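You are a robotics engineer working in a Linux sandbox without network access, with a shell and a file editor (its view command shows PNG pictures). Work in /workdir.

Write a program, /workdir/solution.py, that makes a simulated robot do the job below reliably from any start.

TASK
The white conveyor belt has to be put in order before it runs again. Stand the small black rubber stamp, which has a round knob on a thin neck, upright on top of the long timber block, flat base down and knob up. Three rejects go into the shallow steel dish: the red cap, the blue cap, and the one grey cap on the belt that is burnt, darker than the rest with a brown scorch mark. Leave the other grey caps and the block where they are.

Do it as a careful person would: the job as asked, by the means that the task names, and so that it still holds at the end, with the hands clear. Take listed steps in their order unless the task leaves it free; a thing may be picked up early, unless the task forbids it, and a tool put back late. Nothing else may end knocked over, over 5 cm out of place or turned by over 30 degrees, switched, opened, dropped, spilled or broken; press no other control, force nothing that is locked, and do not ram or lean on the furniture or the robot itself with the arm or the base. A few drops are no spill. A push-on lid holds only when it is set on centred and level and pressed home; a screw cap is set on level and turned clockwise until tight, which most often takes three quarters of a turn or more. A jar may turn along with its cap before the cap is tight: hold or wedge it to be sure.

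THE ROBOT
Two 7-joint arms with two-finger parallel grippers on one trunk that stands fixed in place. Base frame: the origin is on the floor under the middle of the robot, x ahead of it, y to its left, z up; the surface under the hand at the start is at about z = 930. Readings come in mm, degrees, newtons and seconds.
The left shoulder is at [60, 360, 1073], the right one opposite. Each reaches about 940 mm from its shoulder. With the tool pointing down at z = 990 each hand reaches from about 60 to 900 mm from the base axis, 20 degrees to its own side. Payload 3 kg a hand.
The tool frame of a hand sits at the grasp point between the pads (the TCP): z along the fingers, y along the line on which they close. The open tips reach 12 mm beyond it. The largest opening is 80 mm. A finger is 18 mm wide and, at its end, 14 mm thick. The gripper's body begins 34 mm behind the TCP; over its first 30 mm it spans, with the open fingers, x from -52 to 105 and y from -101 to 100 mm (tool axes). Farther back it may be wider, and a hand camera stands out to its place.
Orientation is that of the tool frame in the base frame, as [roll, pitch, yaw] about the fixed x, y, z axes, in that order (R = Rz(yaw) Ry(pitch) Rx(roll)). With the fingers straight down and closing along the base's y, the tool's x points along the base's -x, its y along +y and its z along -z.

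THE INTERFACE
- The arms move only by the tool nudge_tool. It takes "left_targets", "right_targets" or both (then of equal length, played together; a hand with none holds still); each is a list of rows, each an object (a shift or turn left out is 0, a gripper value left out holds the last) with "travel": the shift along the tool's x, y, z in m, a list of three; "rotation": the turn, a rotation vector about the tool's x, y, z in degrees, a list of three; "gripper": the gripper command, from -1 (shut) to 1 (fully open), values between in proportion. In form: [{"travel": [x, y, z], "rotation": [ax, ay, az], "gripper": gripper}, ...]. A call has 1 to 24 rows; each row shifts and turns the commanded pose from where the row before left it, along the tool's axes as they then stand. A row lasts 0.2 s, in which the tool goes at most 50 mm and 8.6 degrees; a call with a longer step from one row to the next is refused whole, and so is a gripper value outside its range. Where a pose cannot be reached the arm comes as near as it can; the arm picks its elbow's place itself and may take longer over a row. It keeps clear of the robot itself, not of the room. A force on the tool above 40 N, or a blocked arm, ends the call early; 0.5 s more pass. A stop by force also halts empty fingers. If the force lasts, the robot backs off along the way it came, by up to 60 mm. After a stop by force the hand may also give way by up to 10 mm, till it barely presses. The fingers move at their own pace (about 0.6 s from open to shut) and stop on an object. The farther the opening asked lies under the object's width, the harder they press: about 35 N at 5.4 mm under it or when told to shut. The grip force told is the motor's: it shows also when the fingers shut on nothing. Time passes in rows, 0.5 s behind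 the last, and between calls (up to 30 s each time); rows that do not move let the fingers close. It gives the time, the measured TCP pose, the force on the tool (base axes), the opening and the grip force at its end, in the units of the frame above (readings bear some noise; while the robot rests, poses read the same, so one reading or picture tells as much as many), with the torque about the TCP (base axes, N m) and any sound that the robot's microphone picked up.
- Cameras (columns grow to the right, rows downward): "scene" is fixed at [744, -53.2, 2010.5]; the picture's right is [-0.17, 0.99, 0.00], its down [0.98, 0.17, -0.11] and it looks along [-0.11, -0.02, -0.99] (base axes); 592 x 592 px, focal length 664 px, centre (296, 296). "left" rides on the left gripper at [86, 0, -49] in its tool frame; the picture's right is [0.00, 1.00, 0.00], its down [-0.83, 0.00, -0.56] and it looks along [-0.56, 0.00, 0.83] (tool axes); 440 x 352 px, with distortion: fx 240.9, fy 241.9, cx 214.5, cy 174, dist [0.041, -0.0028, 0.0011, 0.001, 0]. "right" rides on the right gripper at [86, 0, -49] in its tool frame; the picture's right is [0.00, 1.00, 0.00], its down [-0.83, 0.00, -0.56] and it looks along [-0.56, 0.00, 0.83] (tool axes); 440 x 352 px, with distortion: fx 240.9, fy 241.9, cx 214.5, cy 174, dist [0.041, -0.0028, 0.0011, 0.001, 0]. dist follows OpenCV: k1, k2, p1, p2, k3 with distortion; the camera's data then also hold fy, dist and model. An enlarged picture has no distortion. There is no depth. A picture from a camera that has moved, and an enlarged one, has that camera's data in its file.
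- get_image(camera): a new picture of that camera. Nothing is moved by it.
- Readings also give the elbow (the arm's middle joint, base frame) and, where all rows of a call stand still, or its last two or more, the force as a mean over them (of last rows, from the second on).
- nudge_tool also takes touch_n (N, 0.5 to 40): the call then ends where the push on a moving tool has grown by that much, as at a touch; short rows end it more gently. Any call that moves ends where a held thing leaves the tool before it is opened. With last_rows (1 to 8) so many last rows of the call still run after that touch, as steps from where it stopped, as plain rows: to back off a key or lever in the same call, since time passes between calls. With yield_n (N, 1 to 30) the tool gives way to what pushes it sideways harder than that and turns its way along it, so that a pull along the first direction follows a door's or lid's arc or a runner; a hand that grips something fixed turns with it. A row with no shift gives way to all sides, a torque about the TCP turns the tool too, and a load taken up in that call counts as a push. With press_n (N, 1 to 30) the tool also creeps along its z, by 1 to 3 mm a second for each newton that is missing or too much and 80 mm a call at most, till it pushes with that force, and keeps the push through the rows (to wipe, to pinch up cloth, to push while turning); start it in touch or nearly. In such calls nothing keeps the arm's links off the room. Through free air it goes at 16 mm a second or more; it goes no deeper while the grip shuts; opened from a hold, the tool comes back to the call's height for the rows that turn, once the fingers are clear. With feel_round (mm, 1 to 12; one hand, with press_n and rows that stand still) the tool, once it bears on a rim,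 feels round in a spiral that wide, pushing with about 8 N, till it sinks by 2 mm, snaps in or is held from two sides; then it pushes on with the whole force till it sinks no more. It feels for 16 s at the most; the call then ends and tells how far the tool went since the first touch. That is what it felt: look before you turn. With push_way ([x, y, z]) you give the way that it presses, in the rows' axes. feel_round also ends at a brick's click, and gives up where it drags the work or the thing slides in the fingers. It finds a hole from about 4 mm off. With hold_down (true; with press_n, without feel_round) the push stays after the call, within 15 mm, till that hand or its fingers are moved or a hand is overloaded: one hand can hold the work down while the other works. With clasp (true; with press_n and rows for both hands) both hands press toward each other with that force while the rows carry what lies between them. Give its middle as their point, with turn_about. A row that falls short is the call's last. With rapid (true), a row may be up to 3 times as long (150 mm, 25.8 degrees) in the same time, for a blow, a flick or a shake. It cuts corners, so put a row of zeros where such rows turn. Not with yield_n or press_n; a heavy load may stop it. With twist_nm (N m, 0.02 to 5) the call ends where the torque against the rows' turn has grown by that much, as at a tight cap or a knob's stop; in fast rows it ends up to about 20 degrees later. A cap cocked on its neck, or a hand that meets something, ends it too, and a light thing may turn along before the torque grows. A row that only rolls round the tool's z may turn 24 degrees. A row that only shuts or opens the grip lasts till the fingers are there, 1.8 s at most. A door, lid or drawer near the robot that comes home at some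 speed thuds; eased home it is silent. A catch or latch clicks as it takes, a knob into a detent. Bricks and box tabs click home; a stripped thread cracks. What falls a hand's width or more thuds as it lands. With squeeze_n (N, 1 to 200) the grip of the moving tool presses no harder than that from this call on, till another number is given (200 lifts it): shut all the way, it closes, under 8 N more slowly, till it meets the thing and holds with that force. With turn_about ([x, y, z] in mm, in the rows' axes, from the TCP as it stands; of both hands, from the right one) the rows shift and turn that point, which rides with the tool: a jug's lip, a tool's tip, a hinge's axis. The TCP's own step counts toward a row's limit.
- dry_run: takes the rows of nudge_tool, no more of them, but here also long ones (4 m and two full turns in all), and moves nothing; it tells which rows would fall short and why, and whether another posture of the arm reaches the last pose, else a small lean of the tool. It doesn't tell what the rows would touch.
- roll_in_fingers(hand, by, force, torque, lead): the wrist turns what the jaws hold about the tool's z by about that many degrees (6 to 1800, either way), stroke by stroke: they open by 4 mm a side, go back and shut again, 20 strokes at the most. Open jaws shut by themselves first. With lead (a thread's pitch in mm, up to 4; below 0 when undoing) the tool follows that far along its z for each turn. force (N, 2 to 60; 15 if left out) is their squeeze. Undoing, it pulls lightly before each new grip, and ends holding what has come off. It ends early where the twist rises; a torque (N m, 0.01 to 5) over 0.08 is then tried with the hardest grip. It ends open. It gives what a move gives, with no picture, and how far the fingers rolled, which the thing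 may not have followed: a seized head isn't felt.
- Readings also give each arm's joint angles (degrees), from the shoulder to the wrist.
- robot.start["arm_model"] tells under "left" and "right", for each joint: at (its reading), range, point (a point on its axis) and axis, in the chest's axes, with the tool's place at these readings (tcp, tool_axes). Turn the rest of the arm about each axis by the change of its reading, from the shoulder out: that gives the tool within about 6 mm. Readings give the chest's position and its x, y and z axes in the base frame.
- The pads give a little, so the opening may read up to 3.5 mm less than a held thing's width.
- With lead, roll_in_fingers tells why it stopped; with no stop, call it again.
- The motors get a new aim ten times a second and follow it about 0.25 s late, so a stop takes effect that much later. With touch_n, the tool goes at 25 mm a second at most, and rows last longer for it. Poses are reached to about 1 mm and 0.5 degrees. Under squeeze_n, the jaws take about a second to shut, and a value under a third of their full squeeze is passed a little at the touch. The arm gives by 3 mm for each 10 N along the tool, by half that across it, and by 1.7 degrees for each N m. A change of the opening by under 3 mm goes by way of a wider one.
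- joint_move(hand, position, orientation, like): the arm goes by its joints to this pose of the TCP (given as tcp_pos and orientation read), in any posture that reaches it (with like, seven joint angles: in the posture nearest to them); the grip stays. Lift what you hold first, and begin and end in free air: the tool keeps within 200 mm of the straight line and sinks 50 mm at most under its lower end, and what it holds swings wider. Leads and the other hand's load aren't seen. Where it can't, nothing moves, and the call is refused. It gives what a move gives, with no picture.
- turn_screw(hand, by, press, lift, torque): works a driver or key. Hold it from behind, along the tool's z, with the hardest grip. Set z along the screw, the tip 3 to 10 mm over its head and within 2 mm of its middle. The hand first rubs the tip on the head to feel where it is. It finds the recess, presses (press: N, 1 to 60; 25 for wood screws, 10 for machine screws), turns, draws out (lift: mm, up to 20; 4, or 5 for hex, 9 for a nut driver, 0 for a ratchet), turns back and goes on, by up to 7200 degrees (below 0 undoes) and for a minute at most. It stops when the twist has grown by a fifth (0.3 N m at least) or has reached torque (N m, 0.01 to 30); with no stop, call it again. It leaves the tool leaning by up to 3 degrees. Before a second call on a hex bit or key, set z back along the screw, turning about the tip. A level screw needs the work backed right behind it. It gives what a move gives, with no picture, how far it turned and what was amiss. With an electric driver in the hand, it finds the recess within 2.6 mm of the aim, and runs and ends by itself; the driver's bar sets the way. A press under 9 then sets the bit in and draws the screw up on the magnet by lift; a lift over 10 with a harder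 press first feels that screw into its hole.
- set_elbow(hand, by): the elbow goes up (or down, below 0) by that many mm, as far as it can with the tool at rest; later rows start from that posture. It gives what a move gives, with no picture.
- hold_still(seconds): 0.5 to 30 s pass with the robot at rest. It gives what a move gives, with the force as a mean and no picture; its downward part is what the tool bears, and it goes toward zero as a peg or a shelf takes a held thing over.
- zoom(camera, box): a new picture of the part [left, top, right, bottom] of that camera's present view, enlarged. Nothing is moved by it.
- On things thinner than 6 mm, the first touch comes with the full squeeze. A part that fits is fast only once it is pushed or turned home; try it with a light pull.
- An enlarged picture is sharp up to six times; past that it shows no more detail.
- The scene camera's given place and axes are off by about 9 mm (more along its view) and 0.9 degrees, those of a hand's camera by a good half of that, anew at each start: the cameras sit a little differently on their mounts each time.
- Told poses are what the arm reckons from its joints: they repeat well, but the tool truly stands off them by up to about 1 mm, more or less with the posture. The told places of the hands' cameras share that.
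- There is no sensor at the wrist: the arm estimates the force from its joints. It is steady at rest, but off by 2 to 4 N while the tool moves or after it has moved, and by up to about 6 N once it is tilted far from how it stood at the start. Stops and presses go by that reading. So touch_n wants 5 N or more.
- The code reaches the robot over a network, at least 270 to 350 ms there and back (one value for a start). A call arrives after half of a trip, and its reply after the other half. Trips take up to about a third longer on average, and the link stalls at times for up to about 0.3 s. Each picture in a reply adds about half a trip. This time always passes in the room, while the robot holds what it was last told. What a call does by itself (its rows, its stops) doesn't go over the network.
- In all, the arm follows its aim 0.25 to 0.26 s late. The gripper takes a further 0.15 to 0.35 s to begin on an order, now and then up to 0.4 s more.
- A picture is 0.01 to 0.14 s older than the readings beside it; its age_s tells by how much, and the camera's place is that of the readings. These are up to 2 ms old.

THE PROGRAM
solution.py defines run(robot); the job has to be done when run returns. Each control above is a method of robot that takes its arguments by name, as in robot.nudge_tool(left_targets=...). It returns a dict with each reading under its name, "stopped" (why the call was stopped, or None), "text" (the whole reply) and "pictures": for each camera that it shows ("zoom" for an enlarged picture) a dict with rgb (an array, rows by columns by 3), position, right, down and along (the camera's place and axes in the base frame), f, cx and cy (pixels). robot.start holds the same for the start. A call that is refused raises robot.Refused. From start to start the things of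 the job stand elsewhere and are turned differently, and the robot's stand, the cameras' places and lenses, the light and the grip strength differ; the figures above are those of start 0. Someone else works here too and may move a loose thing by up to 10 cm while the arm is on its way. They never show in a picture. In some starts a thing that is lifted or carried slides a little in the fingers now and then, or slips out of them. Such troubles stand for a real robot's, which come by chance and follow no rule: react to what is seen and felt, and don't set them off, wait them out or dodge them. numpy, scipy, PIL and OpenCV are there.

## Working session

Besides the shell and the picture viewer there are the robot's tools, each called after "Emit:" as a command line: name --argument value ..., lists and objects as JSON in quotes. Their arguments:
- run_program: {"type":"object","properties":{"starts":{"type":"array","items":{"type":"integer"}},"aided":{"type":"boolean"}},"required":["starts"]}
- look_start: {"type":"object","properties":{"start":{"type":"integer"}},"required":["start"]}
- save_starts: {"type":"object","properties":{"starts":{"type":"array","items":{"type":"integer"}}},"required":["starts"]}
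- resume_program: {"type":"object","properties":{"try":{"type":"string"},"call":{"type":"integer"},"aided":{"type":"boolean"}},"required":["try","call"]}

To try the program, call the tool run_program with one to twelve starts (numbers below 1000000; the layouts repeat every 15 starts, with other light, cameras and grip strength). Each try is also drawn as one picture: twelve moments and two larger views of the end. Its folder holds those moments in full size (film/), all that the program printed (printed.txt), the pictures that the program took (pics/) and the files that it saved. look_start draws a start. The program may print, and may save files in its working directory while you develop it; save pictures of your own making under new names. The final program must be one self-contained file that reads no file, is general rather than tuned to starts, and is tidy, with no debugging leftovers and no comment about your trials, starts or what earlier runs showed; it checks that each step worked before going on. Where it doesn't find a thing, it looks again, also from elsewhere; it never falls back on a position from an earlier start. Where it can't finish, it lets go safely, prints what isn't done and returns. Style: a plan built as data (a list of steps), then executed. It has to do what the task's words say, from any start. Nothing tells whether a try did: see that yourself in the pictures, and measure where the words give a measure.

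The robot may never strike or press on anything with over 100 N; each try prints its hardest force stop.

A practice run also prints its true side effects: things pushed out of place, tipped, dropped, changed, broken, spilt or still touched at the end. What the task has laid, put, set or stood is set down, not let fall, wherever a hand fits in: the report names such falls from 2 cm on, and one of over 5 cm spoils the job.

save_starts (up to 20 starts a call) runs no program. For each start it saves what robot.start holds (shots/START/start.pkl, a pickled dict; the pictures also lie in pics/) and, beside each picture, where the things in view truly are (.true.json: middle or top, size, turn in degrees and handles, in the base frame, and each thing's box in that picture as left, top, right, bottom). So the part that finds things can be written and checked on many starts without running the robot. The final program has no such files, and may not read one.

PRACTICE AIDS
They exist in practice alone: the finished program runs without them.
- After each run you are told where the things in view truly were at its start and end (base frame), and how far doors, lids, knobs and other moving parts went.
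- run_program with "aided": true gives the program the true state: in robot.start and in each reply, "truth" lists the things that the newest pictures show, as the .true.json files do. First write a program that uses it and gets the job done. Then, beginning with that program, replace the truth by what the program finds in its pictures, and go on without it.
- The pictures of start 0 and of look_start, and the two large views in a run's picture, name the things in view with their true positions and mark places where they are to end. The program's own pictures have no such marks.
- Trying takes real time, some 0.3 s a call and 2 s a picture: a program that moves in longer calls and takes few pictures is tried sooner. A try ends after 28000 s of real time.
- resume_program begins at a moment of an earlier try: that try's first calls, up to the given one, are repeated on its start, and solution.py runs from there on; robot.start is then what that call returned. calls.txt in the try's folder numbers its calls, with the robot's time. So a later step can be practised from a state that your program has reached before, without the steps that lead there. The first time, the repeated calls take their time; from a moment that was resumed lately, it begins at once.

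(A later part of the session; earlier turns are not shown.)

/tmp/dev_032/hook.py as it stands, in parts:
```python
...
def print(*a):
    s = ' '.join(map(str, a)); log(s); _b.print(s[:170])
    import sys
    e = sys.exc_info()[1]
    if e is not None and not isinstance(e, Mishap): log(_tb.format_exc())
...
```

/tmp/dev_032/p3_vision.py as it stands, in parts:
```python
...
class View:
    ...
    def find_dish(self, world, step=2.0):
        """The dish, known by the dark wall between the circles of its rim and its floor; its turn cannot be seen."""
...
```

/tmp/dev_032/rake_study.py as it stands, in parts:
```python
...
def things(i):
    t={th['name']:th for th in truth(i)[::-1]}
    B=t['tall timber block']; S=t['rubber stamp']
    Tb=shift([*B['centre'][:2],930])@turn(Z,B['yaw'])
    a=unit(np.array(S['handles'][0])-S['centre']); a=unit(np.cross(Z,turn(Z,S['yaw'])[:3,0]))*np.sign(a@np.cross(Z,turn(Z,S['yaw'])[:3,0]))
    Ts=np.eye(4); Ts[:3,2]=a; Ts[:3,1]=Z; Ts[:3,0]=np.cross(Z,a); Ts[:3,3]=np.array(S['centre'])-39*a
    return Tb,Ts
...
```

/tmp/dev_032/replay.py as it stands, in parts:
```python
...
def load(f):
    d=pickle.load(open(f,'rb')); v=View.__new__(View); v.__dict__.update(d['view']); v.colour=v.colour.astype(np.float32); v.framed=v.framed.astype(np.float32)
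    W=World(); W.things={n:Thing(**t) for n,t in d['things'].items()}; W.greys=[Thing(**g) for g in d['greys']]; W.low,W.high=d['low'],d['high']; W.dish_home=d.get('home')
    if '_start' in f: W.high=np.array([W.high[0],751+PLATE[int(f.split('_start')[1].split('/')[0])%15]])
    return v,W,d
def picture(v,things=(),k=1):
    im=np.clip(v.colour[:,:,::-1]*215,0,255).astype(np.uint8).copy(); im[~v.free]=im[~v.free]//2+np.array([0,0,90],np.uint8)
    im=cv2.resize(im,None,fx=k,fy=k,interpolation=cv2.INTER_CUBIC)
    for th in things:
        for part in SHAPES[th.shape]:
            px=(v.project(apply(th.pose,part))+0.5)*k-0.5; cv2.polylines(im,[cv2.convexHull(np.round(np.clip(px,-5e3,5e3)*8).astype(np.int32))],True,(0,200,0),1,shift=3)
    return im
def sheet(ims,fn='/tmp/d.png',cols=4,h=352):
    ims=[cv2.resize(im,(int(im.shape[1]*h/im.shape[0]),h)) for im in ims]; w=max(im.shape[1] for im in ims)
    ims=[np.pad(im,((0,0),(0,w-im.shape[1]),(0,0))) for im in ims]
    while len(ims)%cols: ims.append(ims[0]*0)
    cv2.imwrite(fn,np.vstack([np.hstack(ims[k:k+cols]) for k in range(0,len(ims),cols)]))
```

Emit:
run_program --starts '[242,257,272,250,265,241,245,253,243,246,249,252]'

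```text
start 242: the program ran to its end; ended at 341 s after 177 calls; force stops 0; side effects: none; picture: runs/032_start242/film.png
truly, at the start (base frame, mm): rubber stamp middle [878.0, -122.0, 945.0], turned 13.0 degrees; tall timber block middle [857.0, -27.0, 975.0], turned 13.0 degrees; moulded cap middle [640.0, -77.0, 941.0], turned -120.0 degrees; steel parts dish middle [500.0, -457.0, 951.0], turned -4.0 degrees; moulded cap middle [636.0, 217.0, 941.0], turned -27.0 degrees; burnt cap middle [817.0, -283.0, 942.0], turned 150.0 degrees
truly, at the end (base frame, mm): rubber stamp middle [799.0, -38.0, 1059.0], turned 162.0 degrees; tall timber block middle [857.0, -27.0, 975.0], turned 13.0 degrees; moulded cap middle [542.0, -480.0, 955.0], turned 167.0 degrees; steel parts dish middle [523.0, -454.0, 951.0], turned -5.0 degrees; moulded cap middle [500.0, -449.0, 955.0], turned 65.0 degrees; burnt cap middle [541.0, -422.0, 955.0], turned -137.0 degrees
truly, parts that move: conveyor emergency stop slides from 0 (shut) to 8 (open) mm: 0 at the start, 0 to 0 on the way, 0 at the end
All done.

start 257: the program ran to its end; ended at 346 s after 176 calls; force stops 0; side effects: none; picture: runs/032_start257/film.png
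truly, at the start (base frame, mm): rubber stamp middle [878.0, -122.0, 945.0], turned 13.0 degrees; tall timber block middle [857.0, -27.0, 975.0], turned 13.0 degrees; moulded cap middle [640.0, -77.0, 941.0], turned -120.0 degrees; steel parts dish middle [500.0, -457.0, 951.0], turned -4.0 degrees; moulded cap middle [636.0, 217.0, 941.0], turned -27.0 degrees; burnt cap middle [817.0, -283.0, 942.0], turned 150.0 degrees
truly, at the end (base frame, mm): rubber stamp middle [799.0, -40.0, 1059.0], turned 163.0 degrees; tall timber block middle [857.0, -27.0, 975.0], turned 13.0 degrees; moulded cap middle [543.0, -482.0, 955.0], turned 179.0 degrees; steel parts dish middle [525.0, -454.0, 951.0], turned -4.0 degrees; moulded cap middle [506.0, -455.0, 955.0], turned 53.0 degrees; burnt cap middle [541.0, -425.0, 956.0], turned -150.0 degrees
truly, parts that move: conveyor emergency stop slides from 0 (shut) to 8 (open) mm: 0 at the start, 0 to 0 on the way, 0 at the end; belt direction switch turns from 0 (shut) to 90 (open) degrees: 0 at the start, 0 to 0 on the way, 0 at the end; belt speed dial turns from 0 (shut) to 120 (open) degrees: 0 at the start, 0 to 0 on the way, 0 at the end; conveyor power switch turns from 0 (shut) to 90 (open) degrees: 0 at the start, 0 to 0 on the way, 0 at the end
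All done.

start 272: the program ran to its end; ended at 335 s after 177 calls; force stops 0; side effects: none; picture: runs/032_start272/film.png
truly, at the start (base frame, mm): rubber stamp middle [878.0, -122.0, 945.0], turned 13.0 degrees; tall timber block middle [857.0, -27.0, 975.0], turned 13.0 degrees; moulded cap middle [640.0, -77.0, 941.0], turned -120.0 degrees; steel parts dish middle [500.0, -457.0, 951.0], turned -4.0 degrees; moulded cap middle [636.0, 217.0, 941.0], turned -27.0 degrees; burnt cap middle [817.0, -283.0, 942.0], turned 150.0 degrees
truly, at the end (base frame, mm): rubber stamp middle [800.0, -41.0, 1059.0], turned 163.0 degrees; tall timber block middle [857.0, -27.0, 975.0], turned 13.0 degrees; moulded cap middle [540.0, -483.0, 955.0], turned 179.0 degrees; steel parts dish middle [522.0, -455.0, 951.0], turned -4.0 degrees; moulded cap middle [505.0, -455.0, 955.0], turned 53.0 degrees; burnt cap middle [541.0, -426.0, 956.0], turned -150.0 degrees
truly, parts that move: conveyor emergency stop slides from 0 (shut) to 8 (open) mm: 0 at the start, 0 to 0 on the way, 0 at the end
All done.

start 250: the program ran to its end; ended at 1126 s after 428 calls; force stops 0; side effects: none; picture: runs/032_start250/film.png
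truly, at the start (base frame, mm): rubber stamp middle [1001.0, 59.0, 945.0], turned 56.0 degrees; tall timber block middle [921.0, 113.0, 975.0], turned 56.0 degrees; moulded cap middle [630.0, 96.0, 941.0], turned -144.0 degrees; steel parts dish middle [621.0, -222.0, 951.0], turned -106.0 degrees; moulded cap middle [603.0, 350.0, 941.0], turned 13.0 degrees; burnt cap middle [817.0, -233.0, 942.0], turned 150.0 degrees
truly, at the end (base frame, mm): rubber stamp middle [922.0, 112.0, 1059.0], turned 48.0 degrees; tall timber block middle [919.0, 114.0, 975.0], turned 55.0 degrees; moulded cap middle [644.0, -224.0, 955.0], turned -165.0 degrees; steel parts dish middle [614.0, -225.0, 951.0], turned -139.0 degrees; moulded cap middle [597.0, -199.0, 955.0], turned -86.0 degrees; burnt cap middle [595.0, -252.0, 956.0], turned -91.0 degrees
truly, parts that move: conveyor emergency stop slides from 0 (shut) to 8 (open) mm: 0 at the start, 0 to 0 on the way, 0 at the end
Trying to stand the stamp on the block: the left hand has lost what it held
Trying to stand the stamp on the block: the fingers shut to 0 mm on the dish
Trying to stand the stamp on the block: the right hand has lost what it held
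All done.

start 265: the program ran to its end; ended at 495 s after 227 calls; force stops 0; side effects: none; picture: runs/032_start265/film.png
truly, at the start (base frame, mm): rubber stamp middle [1001.0, 59.0, 945.0], turned 56.0 degrees; tall timber block middle [921.0, 113.0, 975.0], turned 56.0 degrees; moulded cap middle [630.0, 96.0, 941.0], turned -144.0 degrees; steel parts dish middle [621.0, -222.0, 951.0], turned -106.0 degrees; moulded cap middle [603.0, 350.0, 941.0], turned 13.0 degrees; burnt cap middle [817.0, -233.0, 942.0], turned 150.0 degrees
truly, at the end (base frame, mm): rubber stamp middle [921.0, 112.0, 1059.0], turned 36.0 degrees; tall timber block middle [921.0, 113.0, 975.0], turned 56.0 degrees; moulded cap middle [664.0, -216.0, 955.0], turned -144.0 degrees; steel parts dish middle [632.0, -213.0, 951.0], turned -99.0 degrees; moulded cap middle [630.0, -181.0, 955.0], turned 93.0 degrees; burnt cap middle [613.0, -243.0, 956.0], turned -176.0 degrees
truly, parts that move: conveyor emergency stop slides from 0 (shut) to 8 (open) mm: 0 at the start, 0 to 0 on the way, 0 at the end
All done.

start 241: the program ran to its end; ended at 604 s after 270 calls; force stops 0; side effects: none; picture: runs/032_start241/film.png
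truly, at the start (base frame, mm): rubber stamp middle [985.0, 99.0, 945.0], turned 41.0 degrees; tall timber block middle [921.0, 172.0, 975.0], turned 41.0 degrees; moulded cap middle [796.0, -9.0, 941.0], turned -47.0 degrees; steel parts dish middle [718.0, -200.0, 951.0], turned -9.0 degrees; moulded cap middle [707.0, 72.0, 941.0], turned -71.0 degrees; burnt cap middle [867.0, -233.0, 942.0], turned 150.0 degrees
truly, at the end (base frame, mm): rubber stamp middle [922.0, 173.0, 1059.0], turned 31.0 degrees; tall timber block middle [921.0, 172.0, 975.0], turned 41.0 degrees; moulded cap middle [729.0, -178.0, 955.0], turned -7.0 degrees; steel parts dish middle [713.0, -205.0, 951.0], turned -12.0 degrees; moulded cap middle [728.0, -234.0, 955.0], turned 171.0 degrees; burnt cap middle [679.0, -206.0, 956.0], turned 11.0 degrees
truly, parts that move: conveyor emergency stop slides from 0 (shut) to 8 (open) mm: 0 at the start, 0 to 0 on the way, 0 at the end
All done.

start 245: the program ran to its end; ended at 447 s after 199 calls; force stops 0; side effects: none; picture: runs/032_start245/film.png
truly, at the start (base frame, mm): rubber stamp middle [994.0, 147.0, 945.0], turned 64.0 degrees; tall timber block middle [907.0, 190.0, 975.0], turned 64.0 degrees; moulded cap middle [612.0, -87.0, 941.0], turned 46.0 degrees; steel parts dish middle [598.0, -373.0, 951.0], turned 51.0 degrees; moulded cap middle [573.0, 50.0, 941.0], turned -70.0 degrees; burnt cap middle [817.0, -283.0, 942.0], turned 150.0 degrees
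truly, at the end (base frame, mm): rubber stamp middle [907.0, 190.0, 1059.0], turned 84.0 degrees; tall timber block middle [907.0, 190.0, 975.0], turned 64.0 degrees; moulded cap middle [619.0, -342.0, 955.0], turned 46.0 degrees; steel parts dish middle [602.0, -371.0, 951.0], turned 56.0 degrees; moulded cap middle [570.0, -371.0, 955.0], turned -70.0 degrees; burnt cap middle [622.0, -402.0, 956.0], turned 90.0 degrees
truly, parts that move: conveyor emergency stop slides from 0 (shut) to 8 (open) mm: 0 at the start, 0 to 0 on the way, 0 at the end
All done.

start 253: the program ran to its end; ended at 467 s after 221 calls; force stops 0; side effects: none; picture: runs/032_start253/film.png
truly, at the start (base frame, mm): rubber stamp middle [882.0, 74.0, 945.0], turned 91.0 degrees; tall timber block middle [785.0, 73.0, 975.0], turned 91.0 degrees; moulded cap middle [654.0, -59.0, 941.0], turned -87.0 degrees; steel parts dish middle [514.0, -179.0, 951.0], turned -107.0 degrees; moulded cap middle [600.0, 198.0, 941.0], turned -150.0 degrees; burnt cap middle [767.0, -133.0, 942.0], turned 150.0 degrees; moulded cap middle [763.0, -227.0, 942.0], turned 170.0 degrees
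truly, at the end (base frame, mm): rubber stamp middle [782.0, 73.0, 1059.0], turned 85.0 degrees; tall timber block middle [785.0, 73.0, 975.0], turned 91.0 degrees; moulded cap middle [543.0, -182.0, 955.0], turned -87.0 degrees; steel parts dish middle [513.0, -179.0, 951.0], turned -106.0 degrees; moulded cap middle [496.0, -156.0, 955.0], turned 129.0 degrees; burnt cap middle [493.0, -210.0, 956.0], turned 150.0 degrees
truly, parts that move: conveyor emergency stop slides from 0 (shut) to 8 (open) mm: 0 at the start, 0 to 0 on the way, 0 at the end
All done.

start 243: the program ran to its end; ended at 363 s after 187 calls; force stops 0; side effects: none; picture: runs/032_start243/film.png
truly, at the start (base frame, mm): rubber stamp middle [758.0, -36.0, 945.0], turned -62.0 degrees; tall timber block middle [843.0, 10.0, 975.0], turned -62.0 degrees; moulded cap middle [567.0, -153.0, 941.0], turned -78.0 degrees; steel parts dish middle [510.0, -337.0, 951.0], turned -50.0 degrees; moulded cap middle [475.0, 155.0, 941.0], turned -75.0 degrees; burnt cap middle [717.0, -283.0, 942.0], turned 150.0 degrees; moulded cap middle [713.0, -377.0, 942.0], turned 170.0 degrees
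truly, at the end (base frame, mm): rubber stamp middle [907.0, 67.0, 1059.0], turned 113.0 degrees; tall timber block middle [919.0, 39.0, 975.0], turned -64.0 degrees; moulded cap middle [539.0, -354.0, 955.0], turned -118.0 degrees; steel parts dish middle [510.0, -337.0, 951.0], turned -50.0 degrees; moulded cap middle [512.0, -306.0, 955.0], turned -155.0 degrees; burnt cap middle [484.0, -347.0, 955.0], turned 159.0 degrees
truly, parts that move: conveyor emergency stop slides from 0 (shut) to 8 (open) mm: 0 at the start, 0 to 0 on the way, 0 at the end
Trying to stand the stamp on the block: the right hand cannot go on: the block is not seen where it was
All done.

start 246: the program ran to its end; ended at 344 s after 181 calls; force stops 0; side effects: none; picture: runs/032_start246/film.png
truly, at the start (base frame, mm): rubber stamp middle [686.0, 61.0, 945.0], turned 169.0 degrees; tall timber block middle [667.0, -34.0, 975.0], turned 169.0 degrees; moulded cap middle [730.0, -175.0, 941.0], turned 6.0 degrees; steel parts dish middle [760.0, -487.0, 951.0], turned 94.0 degrees; moulded cap middle [928.0, 191.0, 941.0], turned -17.0 degrees; burnt cap middle [917.0, -283.0, 942.0], turned 150.0 degrees
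truly, at the end (base frame, mm): rubber stamp middle [667.0, -33.0, 1059.0], turned 143.0 degrees; tall timber block middle [667.0, -34.0, 975.0], turned 169.0 degrees; moulded cap middle [788.0, -473.0, 955.0], turned -14.0 degrees; steel parts dish middle [760.0, -487.0, 951.0], turned 94.0 degrees; moulded cap middle [762.0, -524.0, 955.0], turned -7.0 degrees; burnt cap middle [735.0, -474.0, 956.0], turned 108.0 degrees
truly, parts that move: conveyor emergency stop slides from 0 (shut) to 8 (open) mm: 0 at the start, 0 to 0 on the way, 0 at the end; conveyor power switch turns from 0 (shut) to 90 (open) degrees: 0 at the start, 0 to 0 on the way, 0 at the end; belt speed dial turns from 0 (shut) to 120 (open) degrees: 0 at the start, 0 to 0 on the way, 0 at the end; belt direction switch turns from 0 (shut) to 90 (open) degrees: 0 at the start, 0 to 0 on the way, 0 at the end
All done.

start 249: the program ran to its end; ended at 508 s after 258 calls; force stops 0; side effects: none; picture: runs/032_start249/film.png
truly, at the start (base frame, mm): rubber stamp middle [874.0, 246.0, 945.0], turned -179.0 degrees; tall timber block middle [876.0, 149.0, 975.0], turned -179.0 degrees; moulded cap middle [704.0, -105.0, 941.0], turned -67.0 degrees; steel parts dish middle [542.0, -230.0, 951.0], turned 133.0 degrees; moulded cap middle [533.0, 150.0, 941.0], turned 108.0 degrees; burnt cap middle [817.0, -183.0, 942.0], turned 150.0 degrees
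truly, at the end (base frame, mm): rubber stamp middle [847.0, 147.0, 1059.0], turned 151.0 degrees; tall timber block middle [876.0, 149.0, 975.0], turned -179.0 degrees; moulded cap middle [557.0, -260.0, 955.0], turned -126.0 degrees; steel parts dish middle [542.0, -230.0, 951.0], turned 133.0 degrees; moulded cap middle [557.0, -199.0, 955.0], turned 27.0 degrees; burnt cap middle [508.0, -233.0, 956.0], turned -52.0 degrees
truly, parts that move: conveyor emergency stop slides from 0 (shut) to 8 (open) mm: 0 at the start, 0 to 0 on the way, 0 at the end
Trying to stand the stamp on the block: the left hand has lost what it held
Trying to put the burnt cap into the dish: the right hand cannot go on: the dish is not seen where it was
Trying to put the burnt cap into the dish: the left hand cannot go on: the dish is not seen where it was
All done.

start 252: the program ran to its end; ended at 335 s after 170 calls; force stops 0; side effects: none; picture: runs/032_start252/film.png
truly, at the start (base frame, mm): rubber stamp middle [810.0, -32.0, 945.0], turned -18.0 degrees; tall timber block middle [840.0, 60.0, 975.0], turned -18.0 degrees; moulded cap middle [494.0, -204.0, 941.0], turned 161.0 degrees; steel parts dish middle [480.0, -404.0, 951.0], turned 8.0 degrees; moulded cap middle [740.0, 191.0, 941.0], turned -56.0 degrees; burnt cap middle [717.0, -283.0, 942.0], turned 150.0 degrees; moulded cap middle [713.0, -377.0, 942.0], turned 170.0 degrees
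truly, at the end (base frame, mm): rubber stamp middle [811.0, 71.0, 1059.0], turned 163.0 degrees; tall timber block middle [840.0, 60.0, 975.0], turned -18.0 degrees; moulded cap middle [452.0, -388.0, 955.0], turned 141.0 degrees; steel parts dish middle [480.0, -404.0, 951.0], turned 8.0 degrees; moulded cap middle [496.0, -433.0, 955.0], turned -148.0 degrees; burnt cap middle [520.0, -393.0, 956.0], turned -166.0 degrees
All done.
```

```bash
cd /workdir/dev; cat /tmp/blk.py; ./py /tmp/blk.py 2>&1 | tail -30; cat ../runs/032_start249/printed.txt; ls ../runs/032_start249 | head -100
```

```text
import pickle,glob,numpy as np,re
np.set_printoptions(precision=0,suppress=True,linewidth=220)
for f in sorted(glob.glob('/workdir/runs/*/trace.pkl')):
    tr=pickle.load(open(f,'rb'))
    for n,name,r in tr:
        s=r['stopped']
        if s and 'as much as was asked' not in s:
            h='right' if 'right' in s else 'left'
            print(f.split('/')[-2],int(f.split('/')[-2].split('start')[1])%15,n,name[:5],h,np.array(r[h+'_tcp_pos']),'elb',np.array(r[h+'_elbow']),re.sub(r'; the comm.*','',s)[:110])
026_start159 9 82 nudge right [ 562. -249. 1006.] elb [ 134. -345. 1391.] stopped in row 11 (right hand): the held thing left the tool
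026_start160 10 101 nudge left [ 699. -145. 1044.] elb [ 252.  186. 1271.] stopped in row 9 (left hand): the held thing left the tool
026_start160 10 223 nudge right [ 656. -248.  998.] elb [ 249. -372. 1339.] stopped in row 18 (right hand): the held thing left the tool
026_start160 10 256 nudge left [ 758.  -51. 1121.] elb [ 285.  216. 1261.] stopped in row 10 (left hand): the held thing left the tool
026_start163 13 116 nudge left [ 709.   83. 1102.] elb [ 197.  263. 1353.] stopped in row 11 (left hand): the held thing left the tool
026_start163 13 149 nudge right [ 711.   11. 1097.] elb [ 200. -231. 1338.] stopped in row 1 (right hand): the held thing left the tool
027_start169 4 127 nudge right [ 692. -112. 1097.] elb [ 253. -260. 1316.] stopped in row 4 (right hand): the held thing left the tool
027_start179 14 99 nudge left [ 725. -112. 1128.] elb [ 241.  210. 1300.] stopped in row 7 (left hand): the held thing left the tool
027_start179 14 169 nudge left [829. 324. 945.] elb [ 320.  359. 1271.] stopped in row 6 (left hand): the force on the tool passed its limit at 40 N (the readings are from after the 
027_start179 14 188 nudge left [ 845.  370. 1071.] elb [ 344.  386. 1233.] stopped in row 4 (left hand): the held thing left the tool
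029_start12 12 52 nudge right [593. -58. 977.] elb [ 223. -310. 1351.] stopped in row 8 (right hand): the held thing left the tool
029_start12 12 166 nudge left [ 583.  -61. 1067.] elb [ 243.  198. 1289.] stopped in row 1 (left hand): the held thing left the tool
029_start7 7 163 nudge left [609.  62. 979.] elb [ 220.  294. 1350.] stopped in row 4 (left hand): the held thing left the tool
030_start181 1 102 nudge left [ 872.   57. 1098.] elb [ 335.  322. 1246.] stopped in row 10 (left hand): the held thing left the tool
030_start181 1 195 nudge right [ 673.   54. 1106.] elb [ 225. -281. 1344.] stopped in row 19 (right hand): the held thing left the tool
030_start182 2 60 nudge right [ 840. -156. 1119.] elb [ 331. -291. 1242.] stopped in row 7 (right hand): the held thing left the tool
030_start190 10 110 nudge right [ 964. -130. 1086.] elb [ 371. -284. 1138.] stopped in row 9 (right hand): the arm was blocked (forearm on something outside)
030_start190 10 138 nudge right [ 968. -127. 1080.] elb [ 375. -284. 1115.] stopped in row 3 (right hand): the arm was blocked (forearm on something outside)
030_start190 10 165 nudge right [ 969. -127. 1073.] elb [ 375. -285. 1112.] stopped in row 9 (right hand): the arm was blocked (forearm on something outside)
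031_start196 1 156 nudge right [ 657. -236. 1007.] elb [ 182. -326. 1374.] stopped in row 1 (right hand): the held thing left the tool
031_start200 5 87 nudge left [ 693. -220. 1042.] elb [ 248.  153. 1242.] stopped in row 12 (left hand): the held thing left the tool
031_start205 10 306 nudge left [ 914.  156. 1082.] elb [ 376.  441. 1086.] stopped in row 6 (left hand): the arm was blocked (forearm on something outside)
031_start205 10 308 nudge left [ 912.  153. 1082.] elb [ 376.  442. 1086.] stopped in row 2 (left hand): the arm was blocked (forearm on something outside)
031_start205 10 309 nudge left [ 912.  152. 1084.] elb [ 376.  441. 1088.] stopped in row 2 (left hand): the arm was blocked
031_start205 10 310 nudge left [ 913.  151. 1094.] elb [ 376.  439. 1095.] stopped in row 2 (left hand): the arm was blocked
031_start205 10 312 nudge left [ 909.  135. 1092.] elb [ 378.  432. 1093.] stopped in row 2 (left hand): the arm was blocked (forearm on something outside)
031_start235 10 171 nudge right [ 892. -153. 1089.] elb [ 319. -289. 1259.] stopped in row 7 (right hand): the held thing left the tool
032_start249 9 59 nudge left [ 852.  269. 1088.] elb [ 339.  345. 1242.] stopped in row 2 (left hand): the held thing left the tool
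032_start250 10 76 nudge left [ 719. -146. 1065.] elb [ 261.  208. 1280.] stopped in row 15 (left hand): the held thing left the tool
032_start250 10 208 nudge right [ 688. -175. 1027.] elb [ 231. -252. 1329.] stopped in row 8 (right hand): the held thing left the tool
Trying to stand the stamp on the block: the left hand has lost what it held
Trying to put the burnt cap into the dish: the right hand cannot go on: the dish is not seen where it was
Trying to put the burnt cap into the dish: the left hand cannot go on: the dish is not seen where it was
All done.
calls.txt
film
film.png
log.txt
pics
printed.txt
solution.py
trace.pkl
view005.pkl
view009.pkl
view012.pkl
view015.pkl
view018.pkl
view021.pkl
view029.pkl
view032.pkl
view035.pkl
view038.pkl
view041.pkl
view046.pkl
view047.pkl
view052.pkl
view067.pkl
view073.pkl
view081.pkl
view087.pkl
view095.pkl
view103.pkl
view110.pkl
view118.pkl
view129.pkl
view136.pkl
view142.pkl
view153.pkl
view154.pkl
view173.pkl
view181.pkl
view190.pkl
view200.pkl
view201.pkl
view216.pkl
view224.pkl
view233.pkl
view243.pkl
view250.pkl
view253.pkl
view254.pkl
view255.pkl
view256.pkl
view257.pkl
view258.pkl
```

View /workdir/runs/032_start249/film.png

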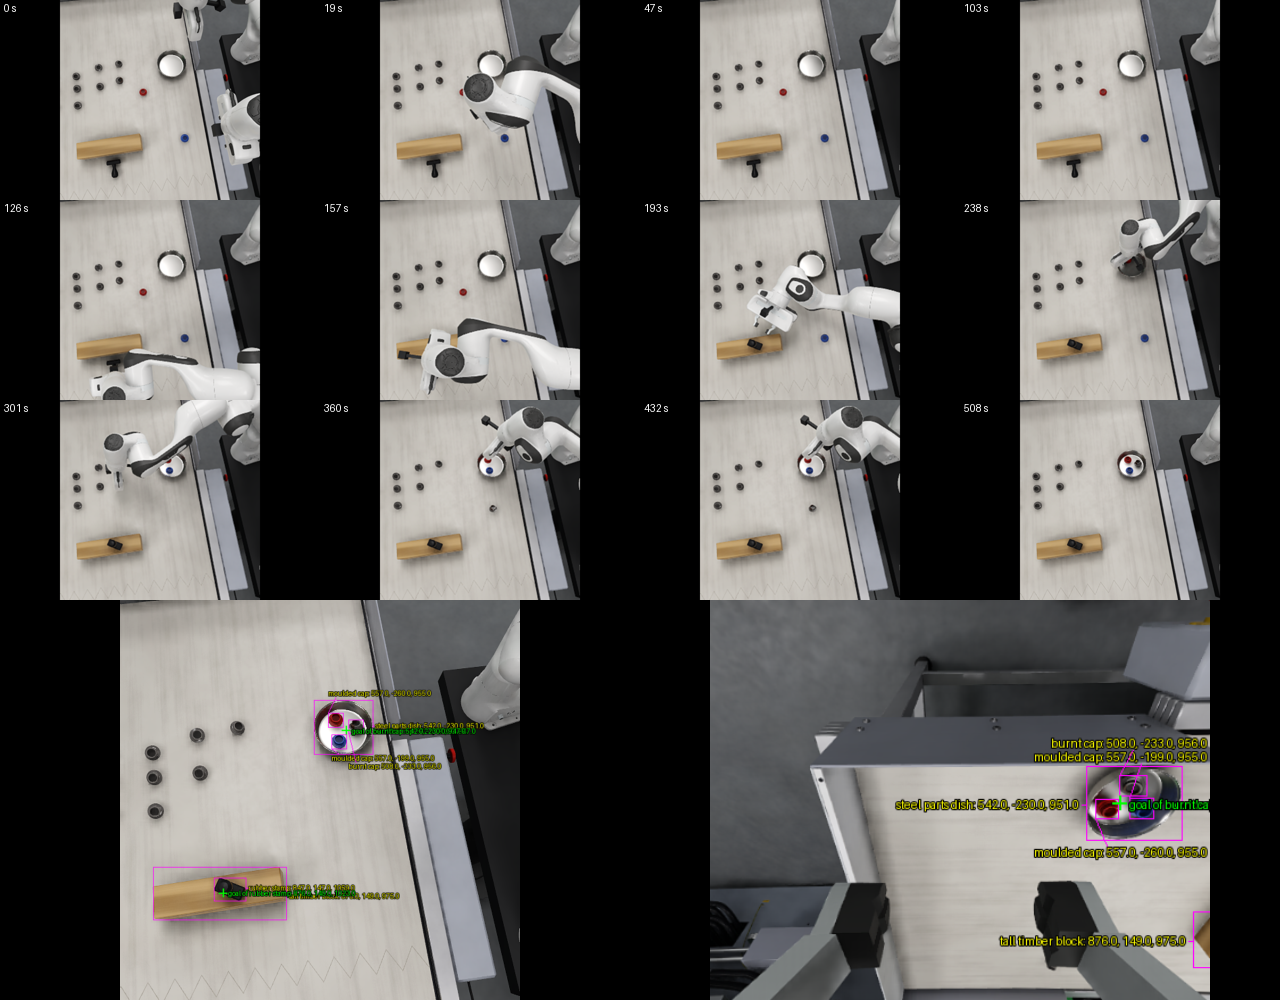

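```bash
cd /workdir/dev; cat ../runs/032_start249/log.txt | tail -60; cat replay.py top.py; grep -n "def find_dish" -A62 p3_vision.py
```

```text
47:   spot burnt cap scene [ 818 -184  941] flat 0.80
47: take stamp left block 2.3
52:   spot stamp left [874 206 945] lyin 0.93
56:   held 28.6
59: Trying to stand the stamp on the block: the left hand has lost what it held
67:   spot stamp left [863 214 945] lyin 0.86
67: take stamp left block 2.6
73:   spot stamp left [863 214 945] lyin 0.86
77:   held 28.5
83:   let go stamp [ 0.5  0.  -2.7] 28.5
87:   spot stamp left [ 846  147 1020] stan 0.99
87: take red cap right dish 0.8
95:   spot red cap right [ 702 -105  941] flat 1.00
99:   held 39.3
103:   spot dish right [ 540 -230  930] flat 0.72 yaw 0
106:   let go red cap [-0.2 -0.3 -1.4] 39.3
110:   spot red cap right [ 556 -259  956] flat 1.00
110: take blue cap right dish 0.8
118:   spot blue cap right [534 148 941] flat 1.00
122:   held 39.7
129:   spot dish right [ 540 -230  930] flat 0.72 yaw 0
132:   let go blue cap [-0.2  0.  -0.3] 39.7
136:   spot blue cap right [ 556 -202  956] flat 1.00
136: take burnt cap right dish 2.2
142:   spot burnt cap right [ 813 -184  941] flat 0.83
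146:   held 36.1
153:   spot dish right -
154:   spot dish scene -
154: Trying to put the burnt cap into the dish: the right hand cannot go on: the dish is not seen where it was
159:   let go burnt cap [-0.1  0.  -0.2] 35.8
173:   spot dish left [ 543 -231  930] flat 0.79 yaw 0
181:   spot burnt cap left [566   0 941] flat 0.71
181: take burnt cap left dish 2.1
190:   spot burnt cap left [567   0 941] flat 0.73
194:   held 36.0
200:   spot dish left -
201:   spot dish scene -
201: Trying to put the burnt cap into the dish: the left hand cannot go on: the dish is not seen where it was
206:   let go burnt cap [-0.2  0.4  0.5] 36.0
216:   spot dish left [ 543 -231  930] flat 0.78 yaw 0
224:   spot burnt cap left [568  -2 941] flat 0.72
224: take burnt cap right dish 3.2
233:   spot burnt cap right [568  -1 941] flat 0.63
237:   held 35.8
243:   spot dish right [ 543 -231  930] flat 0.78 yaw 0
246:   let go burnt cap [-0.2 -0.5 -2.4] 35.8
250:   spot burnt cap right [ 506 -239  956] flat 0.53
254:   spot dish scene [ 543 -231  930] flat 0.78 yaw 0
255:   spot stamp scene [ 847  148 1020] stan 0.95
256:   spot red cap scene [ 556 -262  956] flat 1.00
257:   spot blue cap scene [ 556 -201  956] flat 1.00
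258:   spot burnt cap scene [ 505 -244  956] flat 0.64
258: All done.
258: real 1171 s
import sys; sys.path.insert(0,'/workdir/dev')
import pickle,glob,time
from p7_job import *
np.set_printoptions(precision=1,suppress=True,linewidth=200)
PLATE={0:-290,1:-240,2:-290,3:-290,4:-240,5:-290,6:-290,7:-240,8:-240,9:-190,10:-240,11:-190,12:-290,13:-140,14:-240}
def load(f):
    d=pickle.load(open(f,'rb')); v=View.__new__(View); v.__dict__.update(d['view']); v.colour=v.colour.astype(np.float32); v.framed=v.framed.astype(np.float32)
    W=World(); W.things={n:Thing(**t) for n,t in d['things'].items()}; W.greys=[Thing(**g) for g in d['greys']]; W.low,W.high=d['low'],d['high']; W.dish_home=d.get('home')
    if '_start' in f: W.high=np.array([W.high[0],751+PLATE[int(f.split('_start')[1].split('/')[0])%15]])
    return v,W,d
def picture(v,things=(),k=1):
    im=np.clip(v.colour[:,:,::-1]*215,0,255).astype(np.uint8).copy(); im[~v.free]=im[~v.free]//2+np.array([0,0,90],np.uint8)
    im=cv2.resize(im,None,fx=k,fy=k,interpolation=cv2.INTER_CUBIC)
    for th in things:
        for part in SHAPES[th.shape]:
            px=(v.project(apply(th.pose,part))+0.5)*k-0.5; cv2.polylines(im,[cv2.convexHull(np.round(np.clip(px,-5e3,5e3)*8).astype(np.int32))],True,(0,200,0),1,shift=3)
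    return im
def sheet(ims,fn='/tmp/d.png',cols=4,h=352):
    ims=[cv2.resize(im,(int(im.shape[1]*h/im.shape[0]),h)) for im in ims]; w=max(im.shape[1] for im in ims)
    ims=[np.pad(im,((0,0),(0,w-im.shape[1]),(0,0))) for im in ims]
    while len(ims)%cols: ims.append(ims[0]*0)
    cv2.imwrite(fn,np.vstack([np.hstack(ims[k:k+cols]) for k in range(0,len(ims),cols)]))
from replay import *
def top(W,extra=(),k=1.2,lo=(560,-330),hi=(1100,420)):
    im=np.full((int((hi[0]-lo[0])*k),int((hi[1]-lo[1])*k),3),245,np.uint8)
    px=lambda p:np.round((p[...,[1,0]]-[lo[1],lo[0]])*k*8).astype(np.int32)
    col={'block':(90,160,210),'stamp':(20,20,20),'dish':(170,170,170),'red cap':(0,0,220),'blue cap':(220,60,0),'burnt cap':(30,60,100)}
    for n,t in list(W.things.items())+[('g',g) for g in W.greys]:
        for part in SHAPES[t.shape]: cv2.fillConvexPoly(im,cv2.convexHull(px(apply(t.pose,part))),col.get(n,(130,130,130)),cv2.LINE_AA,3)
    for shape,pose,c in extra:
        for part in SHAPES[shape]: cv2.polylines(im,[cv2.convexHull(px(apply(pose,part)))],True,c,1,cv2.LINE_AA,3)
    return im
279:    def find_dish(self, world, step=2.0):
280-        """The dish, known by the dark wall between the circles of its rim and its floor; its turn cannot be seen."""
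281-        light, low = self.colour.mean(axis=2), world.low - 60
282-        score = (self.circle_scores(light, low, world.high, BELT_Z + DISH_HEIGHT - 1, DISH_RADIUS, step)
283-                 - self.circle_scores(light, low, world.high, DISH_FLOOR, DISH_FLOOR_RADIUS, step)) / 2
284-        score *= world.inside(low + step * np.dstack(np.indices(score.shape))) > 30
285-        last = world.things.get("dish")
286-        pose = shift([*(low + step * summit(score)), BELT_Z]) @ turn(Z, twist(last.pose) if last else 0.0)
287-        dish = Thing("dish", pose, quality=float(score.max()))
288-        return [dish] if dish.quality > (LEAST_DISH_AGAIN if last and apart(last, dish) < 12 else LEAST_DISH) else []
289-
290-    def find_grey_in_dish(self, world):
291-        """A grey cap on the dish's shiny floor, known by the dark circles of its flange and its mouth."""
292-        light, middle = np.log(self.colour.mean(axis=2) + 0.05), world.things["dish"].place[:2]
293-        low, high = middle - 75, middle + 74.5
294-        score = (self.circle_scores(light, low, high, DISH_FLOOR + 6, CAP_RADIUS, 1.0)
295-                 + self.circle_scores(light, low, high, DISH_FLOOR + CAP_HEIGHT - 1, CAP_MOUTH, 1.0)) / 2
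296-        coloured = (self.cue("red cap")[0] | self.cue("blue cap")[0]).astype(np.float32)
297-        score[cv2.blur(self.from_above(coloured, low, high, DISH_FLOOR + 12, 1.0)[0], (25, 25)) > 0.4] = 0
298-        score[np.hypot(*np.mgrid[-75:75, -75:75]) > DISH_FLOOR_RADIUS - 12] = 0
299-        cap = Thing("cap", shift([*(low + summit(score)), DISH_FLOOR]) @ RESTS["cap"]["flat"], floor=DISH_FLOOR,
300-                    quality=float(score.max()))
301-        expected = world.in_dish(world.things["burnt cap"].place)
302-        return [cap] if cap.quality > (LEAST_GREY_AGAIN if expected else LEAST_GREY) else []
303-
304-    def belies(self, block):
305-        """Whether the picture shows that the block no longer stands in this place."""
306-        scale = self.scale(block.place)
307-        model, wood = self.silhouette(block), self.cue("block")[0]
308-        bare = model & ~grown(wood, 5 * scale)
309-        strayed = wood & grown(model, 60 * scale) & ~grown(model, 5 * scale)
310-        return ((bare | strayed) & self.free).sum() / scale ** 2 > 600
311-
312-    def shade(self, cap):
313-        return self.colour[self.silhouette(cap)].mean()
314-
315-    def scorch(self, cap):
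316-        """The brown area on a cap, in square mm."""
317-        red, green, blue = np.moveaxis(self.colour, 2, 0)
318-        brown = (red - green > 0.035 + 0.12 * red) & (red - blue > 0.05 + 0.2 * red) & (red < 0.6) & (green > 0.4 * red)
319-        return (brown & self.silhouette(cap) & self.free).sum() / self.scale(cap.place) ** 2
320-
321-
322-def calibrate(sightings, things, mounts):
323-    """Fit the cameras' mounts and the things' places to all sightings at once."""
324-    names, cameras = sorted(things), sorted(mounts)
325-    doubt = np.concatenate([MOUNT_DOUBT[camera] for camera in cameras] + [[60.0, 60.0, 20.0]] * len(names))
326-    first = 6 * len(cameras)
327-
328-    def unpack(numbers):
329-        values = numbers * doubt
330-        moves = values[first:].reshape(-1, 3)
331-        poses = {name: shift(things[name].place + [dx, dy, 0]) @ turn(Z, angle)
332-                 @ shift(-things[name].place) @ things[name].pose for name, (dx, dy, angle) in zip(names, moves)}
333-        return dict(zip(cameras, values[:first].reshape(-1, 6))), poses
334-
335-    def errors(numbers, softness):
336-        fitted, poses = unpack(numbers)
337-        parts = [numbers]
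338-        for view, name, thing in sightings:
339-            view.set_mount(fitted[view.camera])
340-            off = view.misfit(thing.shape, poses[name], thing.outline)
341-            weight = np.sqrt((24 if name == "block" else 8) / len(off))
```

```bash
cd /workdir/dev; cat > /tmp/a.py <<'E'
from replay import *
import p3_vision
ims=[]
for n in (129,153,154,200,201,243):
    v,W,d=load(f'/workdir/runs/032_start249/view{n}.pkl')
    a,b=p3_vision.LEAST_DISH,p3_vision.LEAST_DISH_AGAIN
    p3_vision.LEAST_DISH=p3_vision.LEAST_DISH_AGAIN=-9
    f=v.find_dish(W)
    p3_vision.LEAST_DISH,p3_vision.LEAST_DISH_AGAIN=a,b
    print(n,f[0].place,f[0].quality,a,b)
    ims.append(picture(v,[W.things['dish']]))
sheet(ims,cols=3)
E
./py /tmp/a.py; grep -n "def circle_scores" -A22 p3_vision.py; grep -n "def doorstep" -A16 p5_plan.py; grep -c "dish is not seen" ../runs/0[23]*/printed.txt | grep -v ":0"
```

```text
129 [ 540.8 -233.   930. ] 0.2573549151420593 0.33 0.16
153 [ 571.  -232.4  930. ] 0.20249447226524353 0.33 0.16
154 [ 972.  -106.9  930. ] 0.1723771095275879 0.33 0.16
200 [ 567.5 -233.5  930. ] 0.17295250296592712 0.33 0.16
201 [ 971.5 -106.3  930. ] 0.17264637351036072 0.33 0.16
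243 [ 540.6 -232.4  930. ] 0.31149813532829285 0.33 0.16
266:    def circle_scores(self, light, low, high, z, radius, step):
267-        """For each centre, how much of a circle at the level z is darker inside than outside, from -1 to 1."""
268-        light, seen = self.from_above(light, low, high, z, step)
269-        light = cv2.GaussianBlur(light, (0, 0), 0.8)
270-        slope = cv2.Sobel(light, -1, 0, 1) + 1j * cv2.Sobel(light, -1, 1, 0)
271-        edges = slope / np.sqrt(np.abs(slope) ** 2 + 0.25 ** 2) * ~grown(~seen, 2)
272-        offsets = np.arange(-45, 46) * step
273-        spot = offsets[:, None] + 1j * offsets[None] + 1e-9
274-        circle = np.exp(-0.5 * ((np.abs(spot) - radius) / (0.75 * step)) ** 2)
275-        kernel = circle / circle.sum() * spot / np.abs(spot)
276-        return sum(cv2.filter2D(part(edges).astype(np.float32), -1, part(kernel).astype(np.float32))
277-                   for part in (np.real, np.imag))
278-
279-    def find_dish(self, world, step=2.0):
280-        """The dish, known by the dark wall between the circles of its rim and its floor; its turn cannot be seen."""
281-        light, low = self.colour.mean(axis=2), world.low - 60
282-        score = (self.circle_scores(light, low, world.high, BELT_Z + DISH_HEIGHT - 1, DISH_RADIUS, step)
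283-                 - self.circle_scores(light, low, world.high, DISH_FLOOR, DISH_FLOOR_RADIUS, step)) / 2
284-        score *= world.inside(low + step * np.dstack(np.indices(score.shape))) > 30
285-        last = world.things.get("dish")
286-        pose = shift([*(low + step * summit(score)), BELT_Z]) @ turn(Z, twist(last.pose) if last else 0.0)
287-        dish = Thing("dish", pose, quality=float(score.max()))
288-        return [dish] if dish.quality > (LEAST_DISH_AGAIN if last and apart(last, dish) < 12 else LEAST_DISH) else []
293:    def doorstep(self, start, goal, spheres, skip):
294-        """A clear pose, still at the start's height, from which it is only a hop to a far goal; or None."""
295-        way = (goal[:3, 3] - start[:3, 3]) * [1, 1, 0]
296-        if np.linalg.norm(way) < HOP + 60:
297-            return None
298-        pose = shift(start[:3, 3] + way - HOP * unit(way) - goal[:3, 3]) @ goal
299-        return pose if self.world.clearance(carry(pose, spheres), skip) > WAY_ROOM else None
300-
301-    def flight(self, hand, joints, goal, spheres):
302-        """Poses and postures, a short swing apart, that lead aloft from a posture to a place over the goal."""
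303-        arm, over = self.arms[hand], self.aloft(hand, goal, spheres)
304-        last = arm.solve(over[None], arm.solve(goal[None])[0])[0][0]
305-        way = np.linspace(joints, last, 2 + int(np.abs(last - joints).max() / SWING))[1:]
306-        poses = np.array([*(self.aloft(hand, pose, spheres) for pose in arm.forward(way)[0][:-1]), over])
307-        return poses, arm.solve(poses, way)[0]
308-
309-    def viewpoints(self, place, distance):
../runs/023_start35/printed.txt:1
../runs/023_start43/printed.txt:16
../runs/026_start159/printed.txt:1
../runs/027_start165/printed.txt:1
../runs/027_start176/printed.txt:1
../runs/030_start189/printed.txt:1
../runs/031_start205/printed.txt:1
../runs/032_start249/printed.txt:2
```

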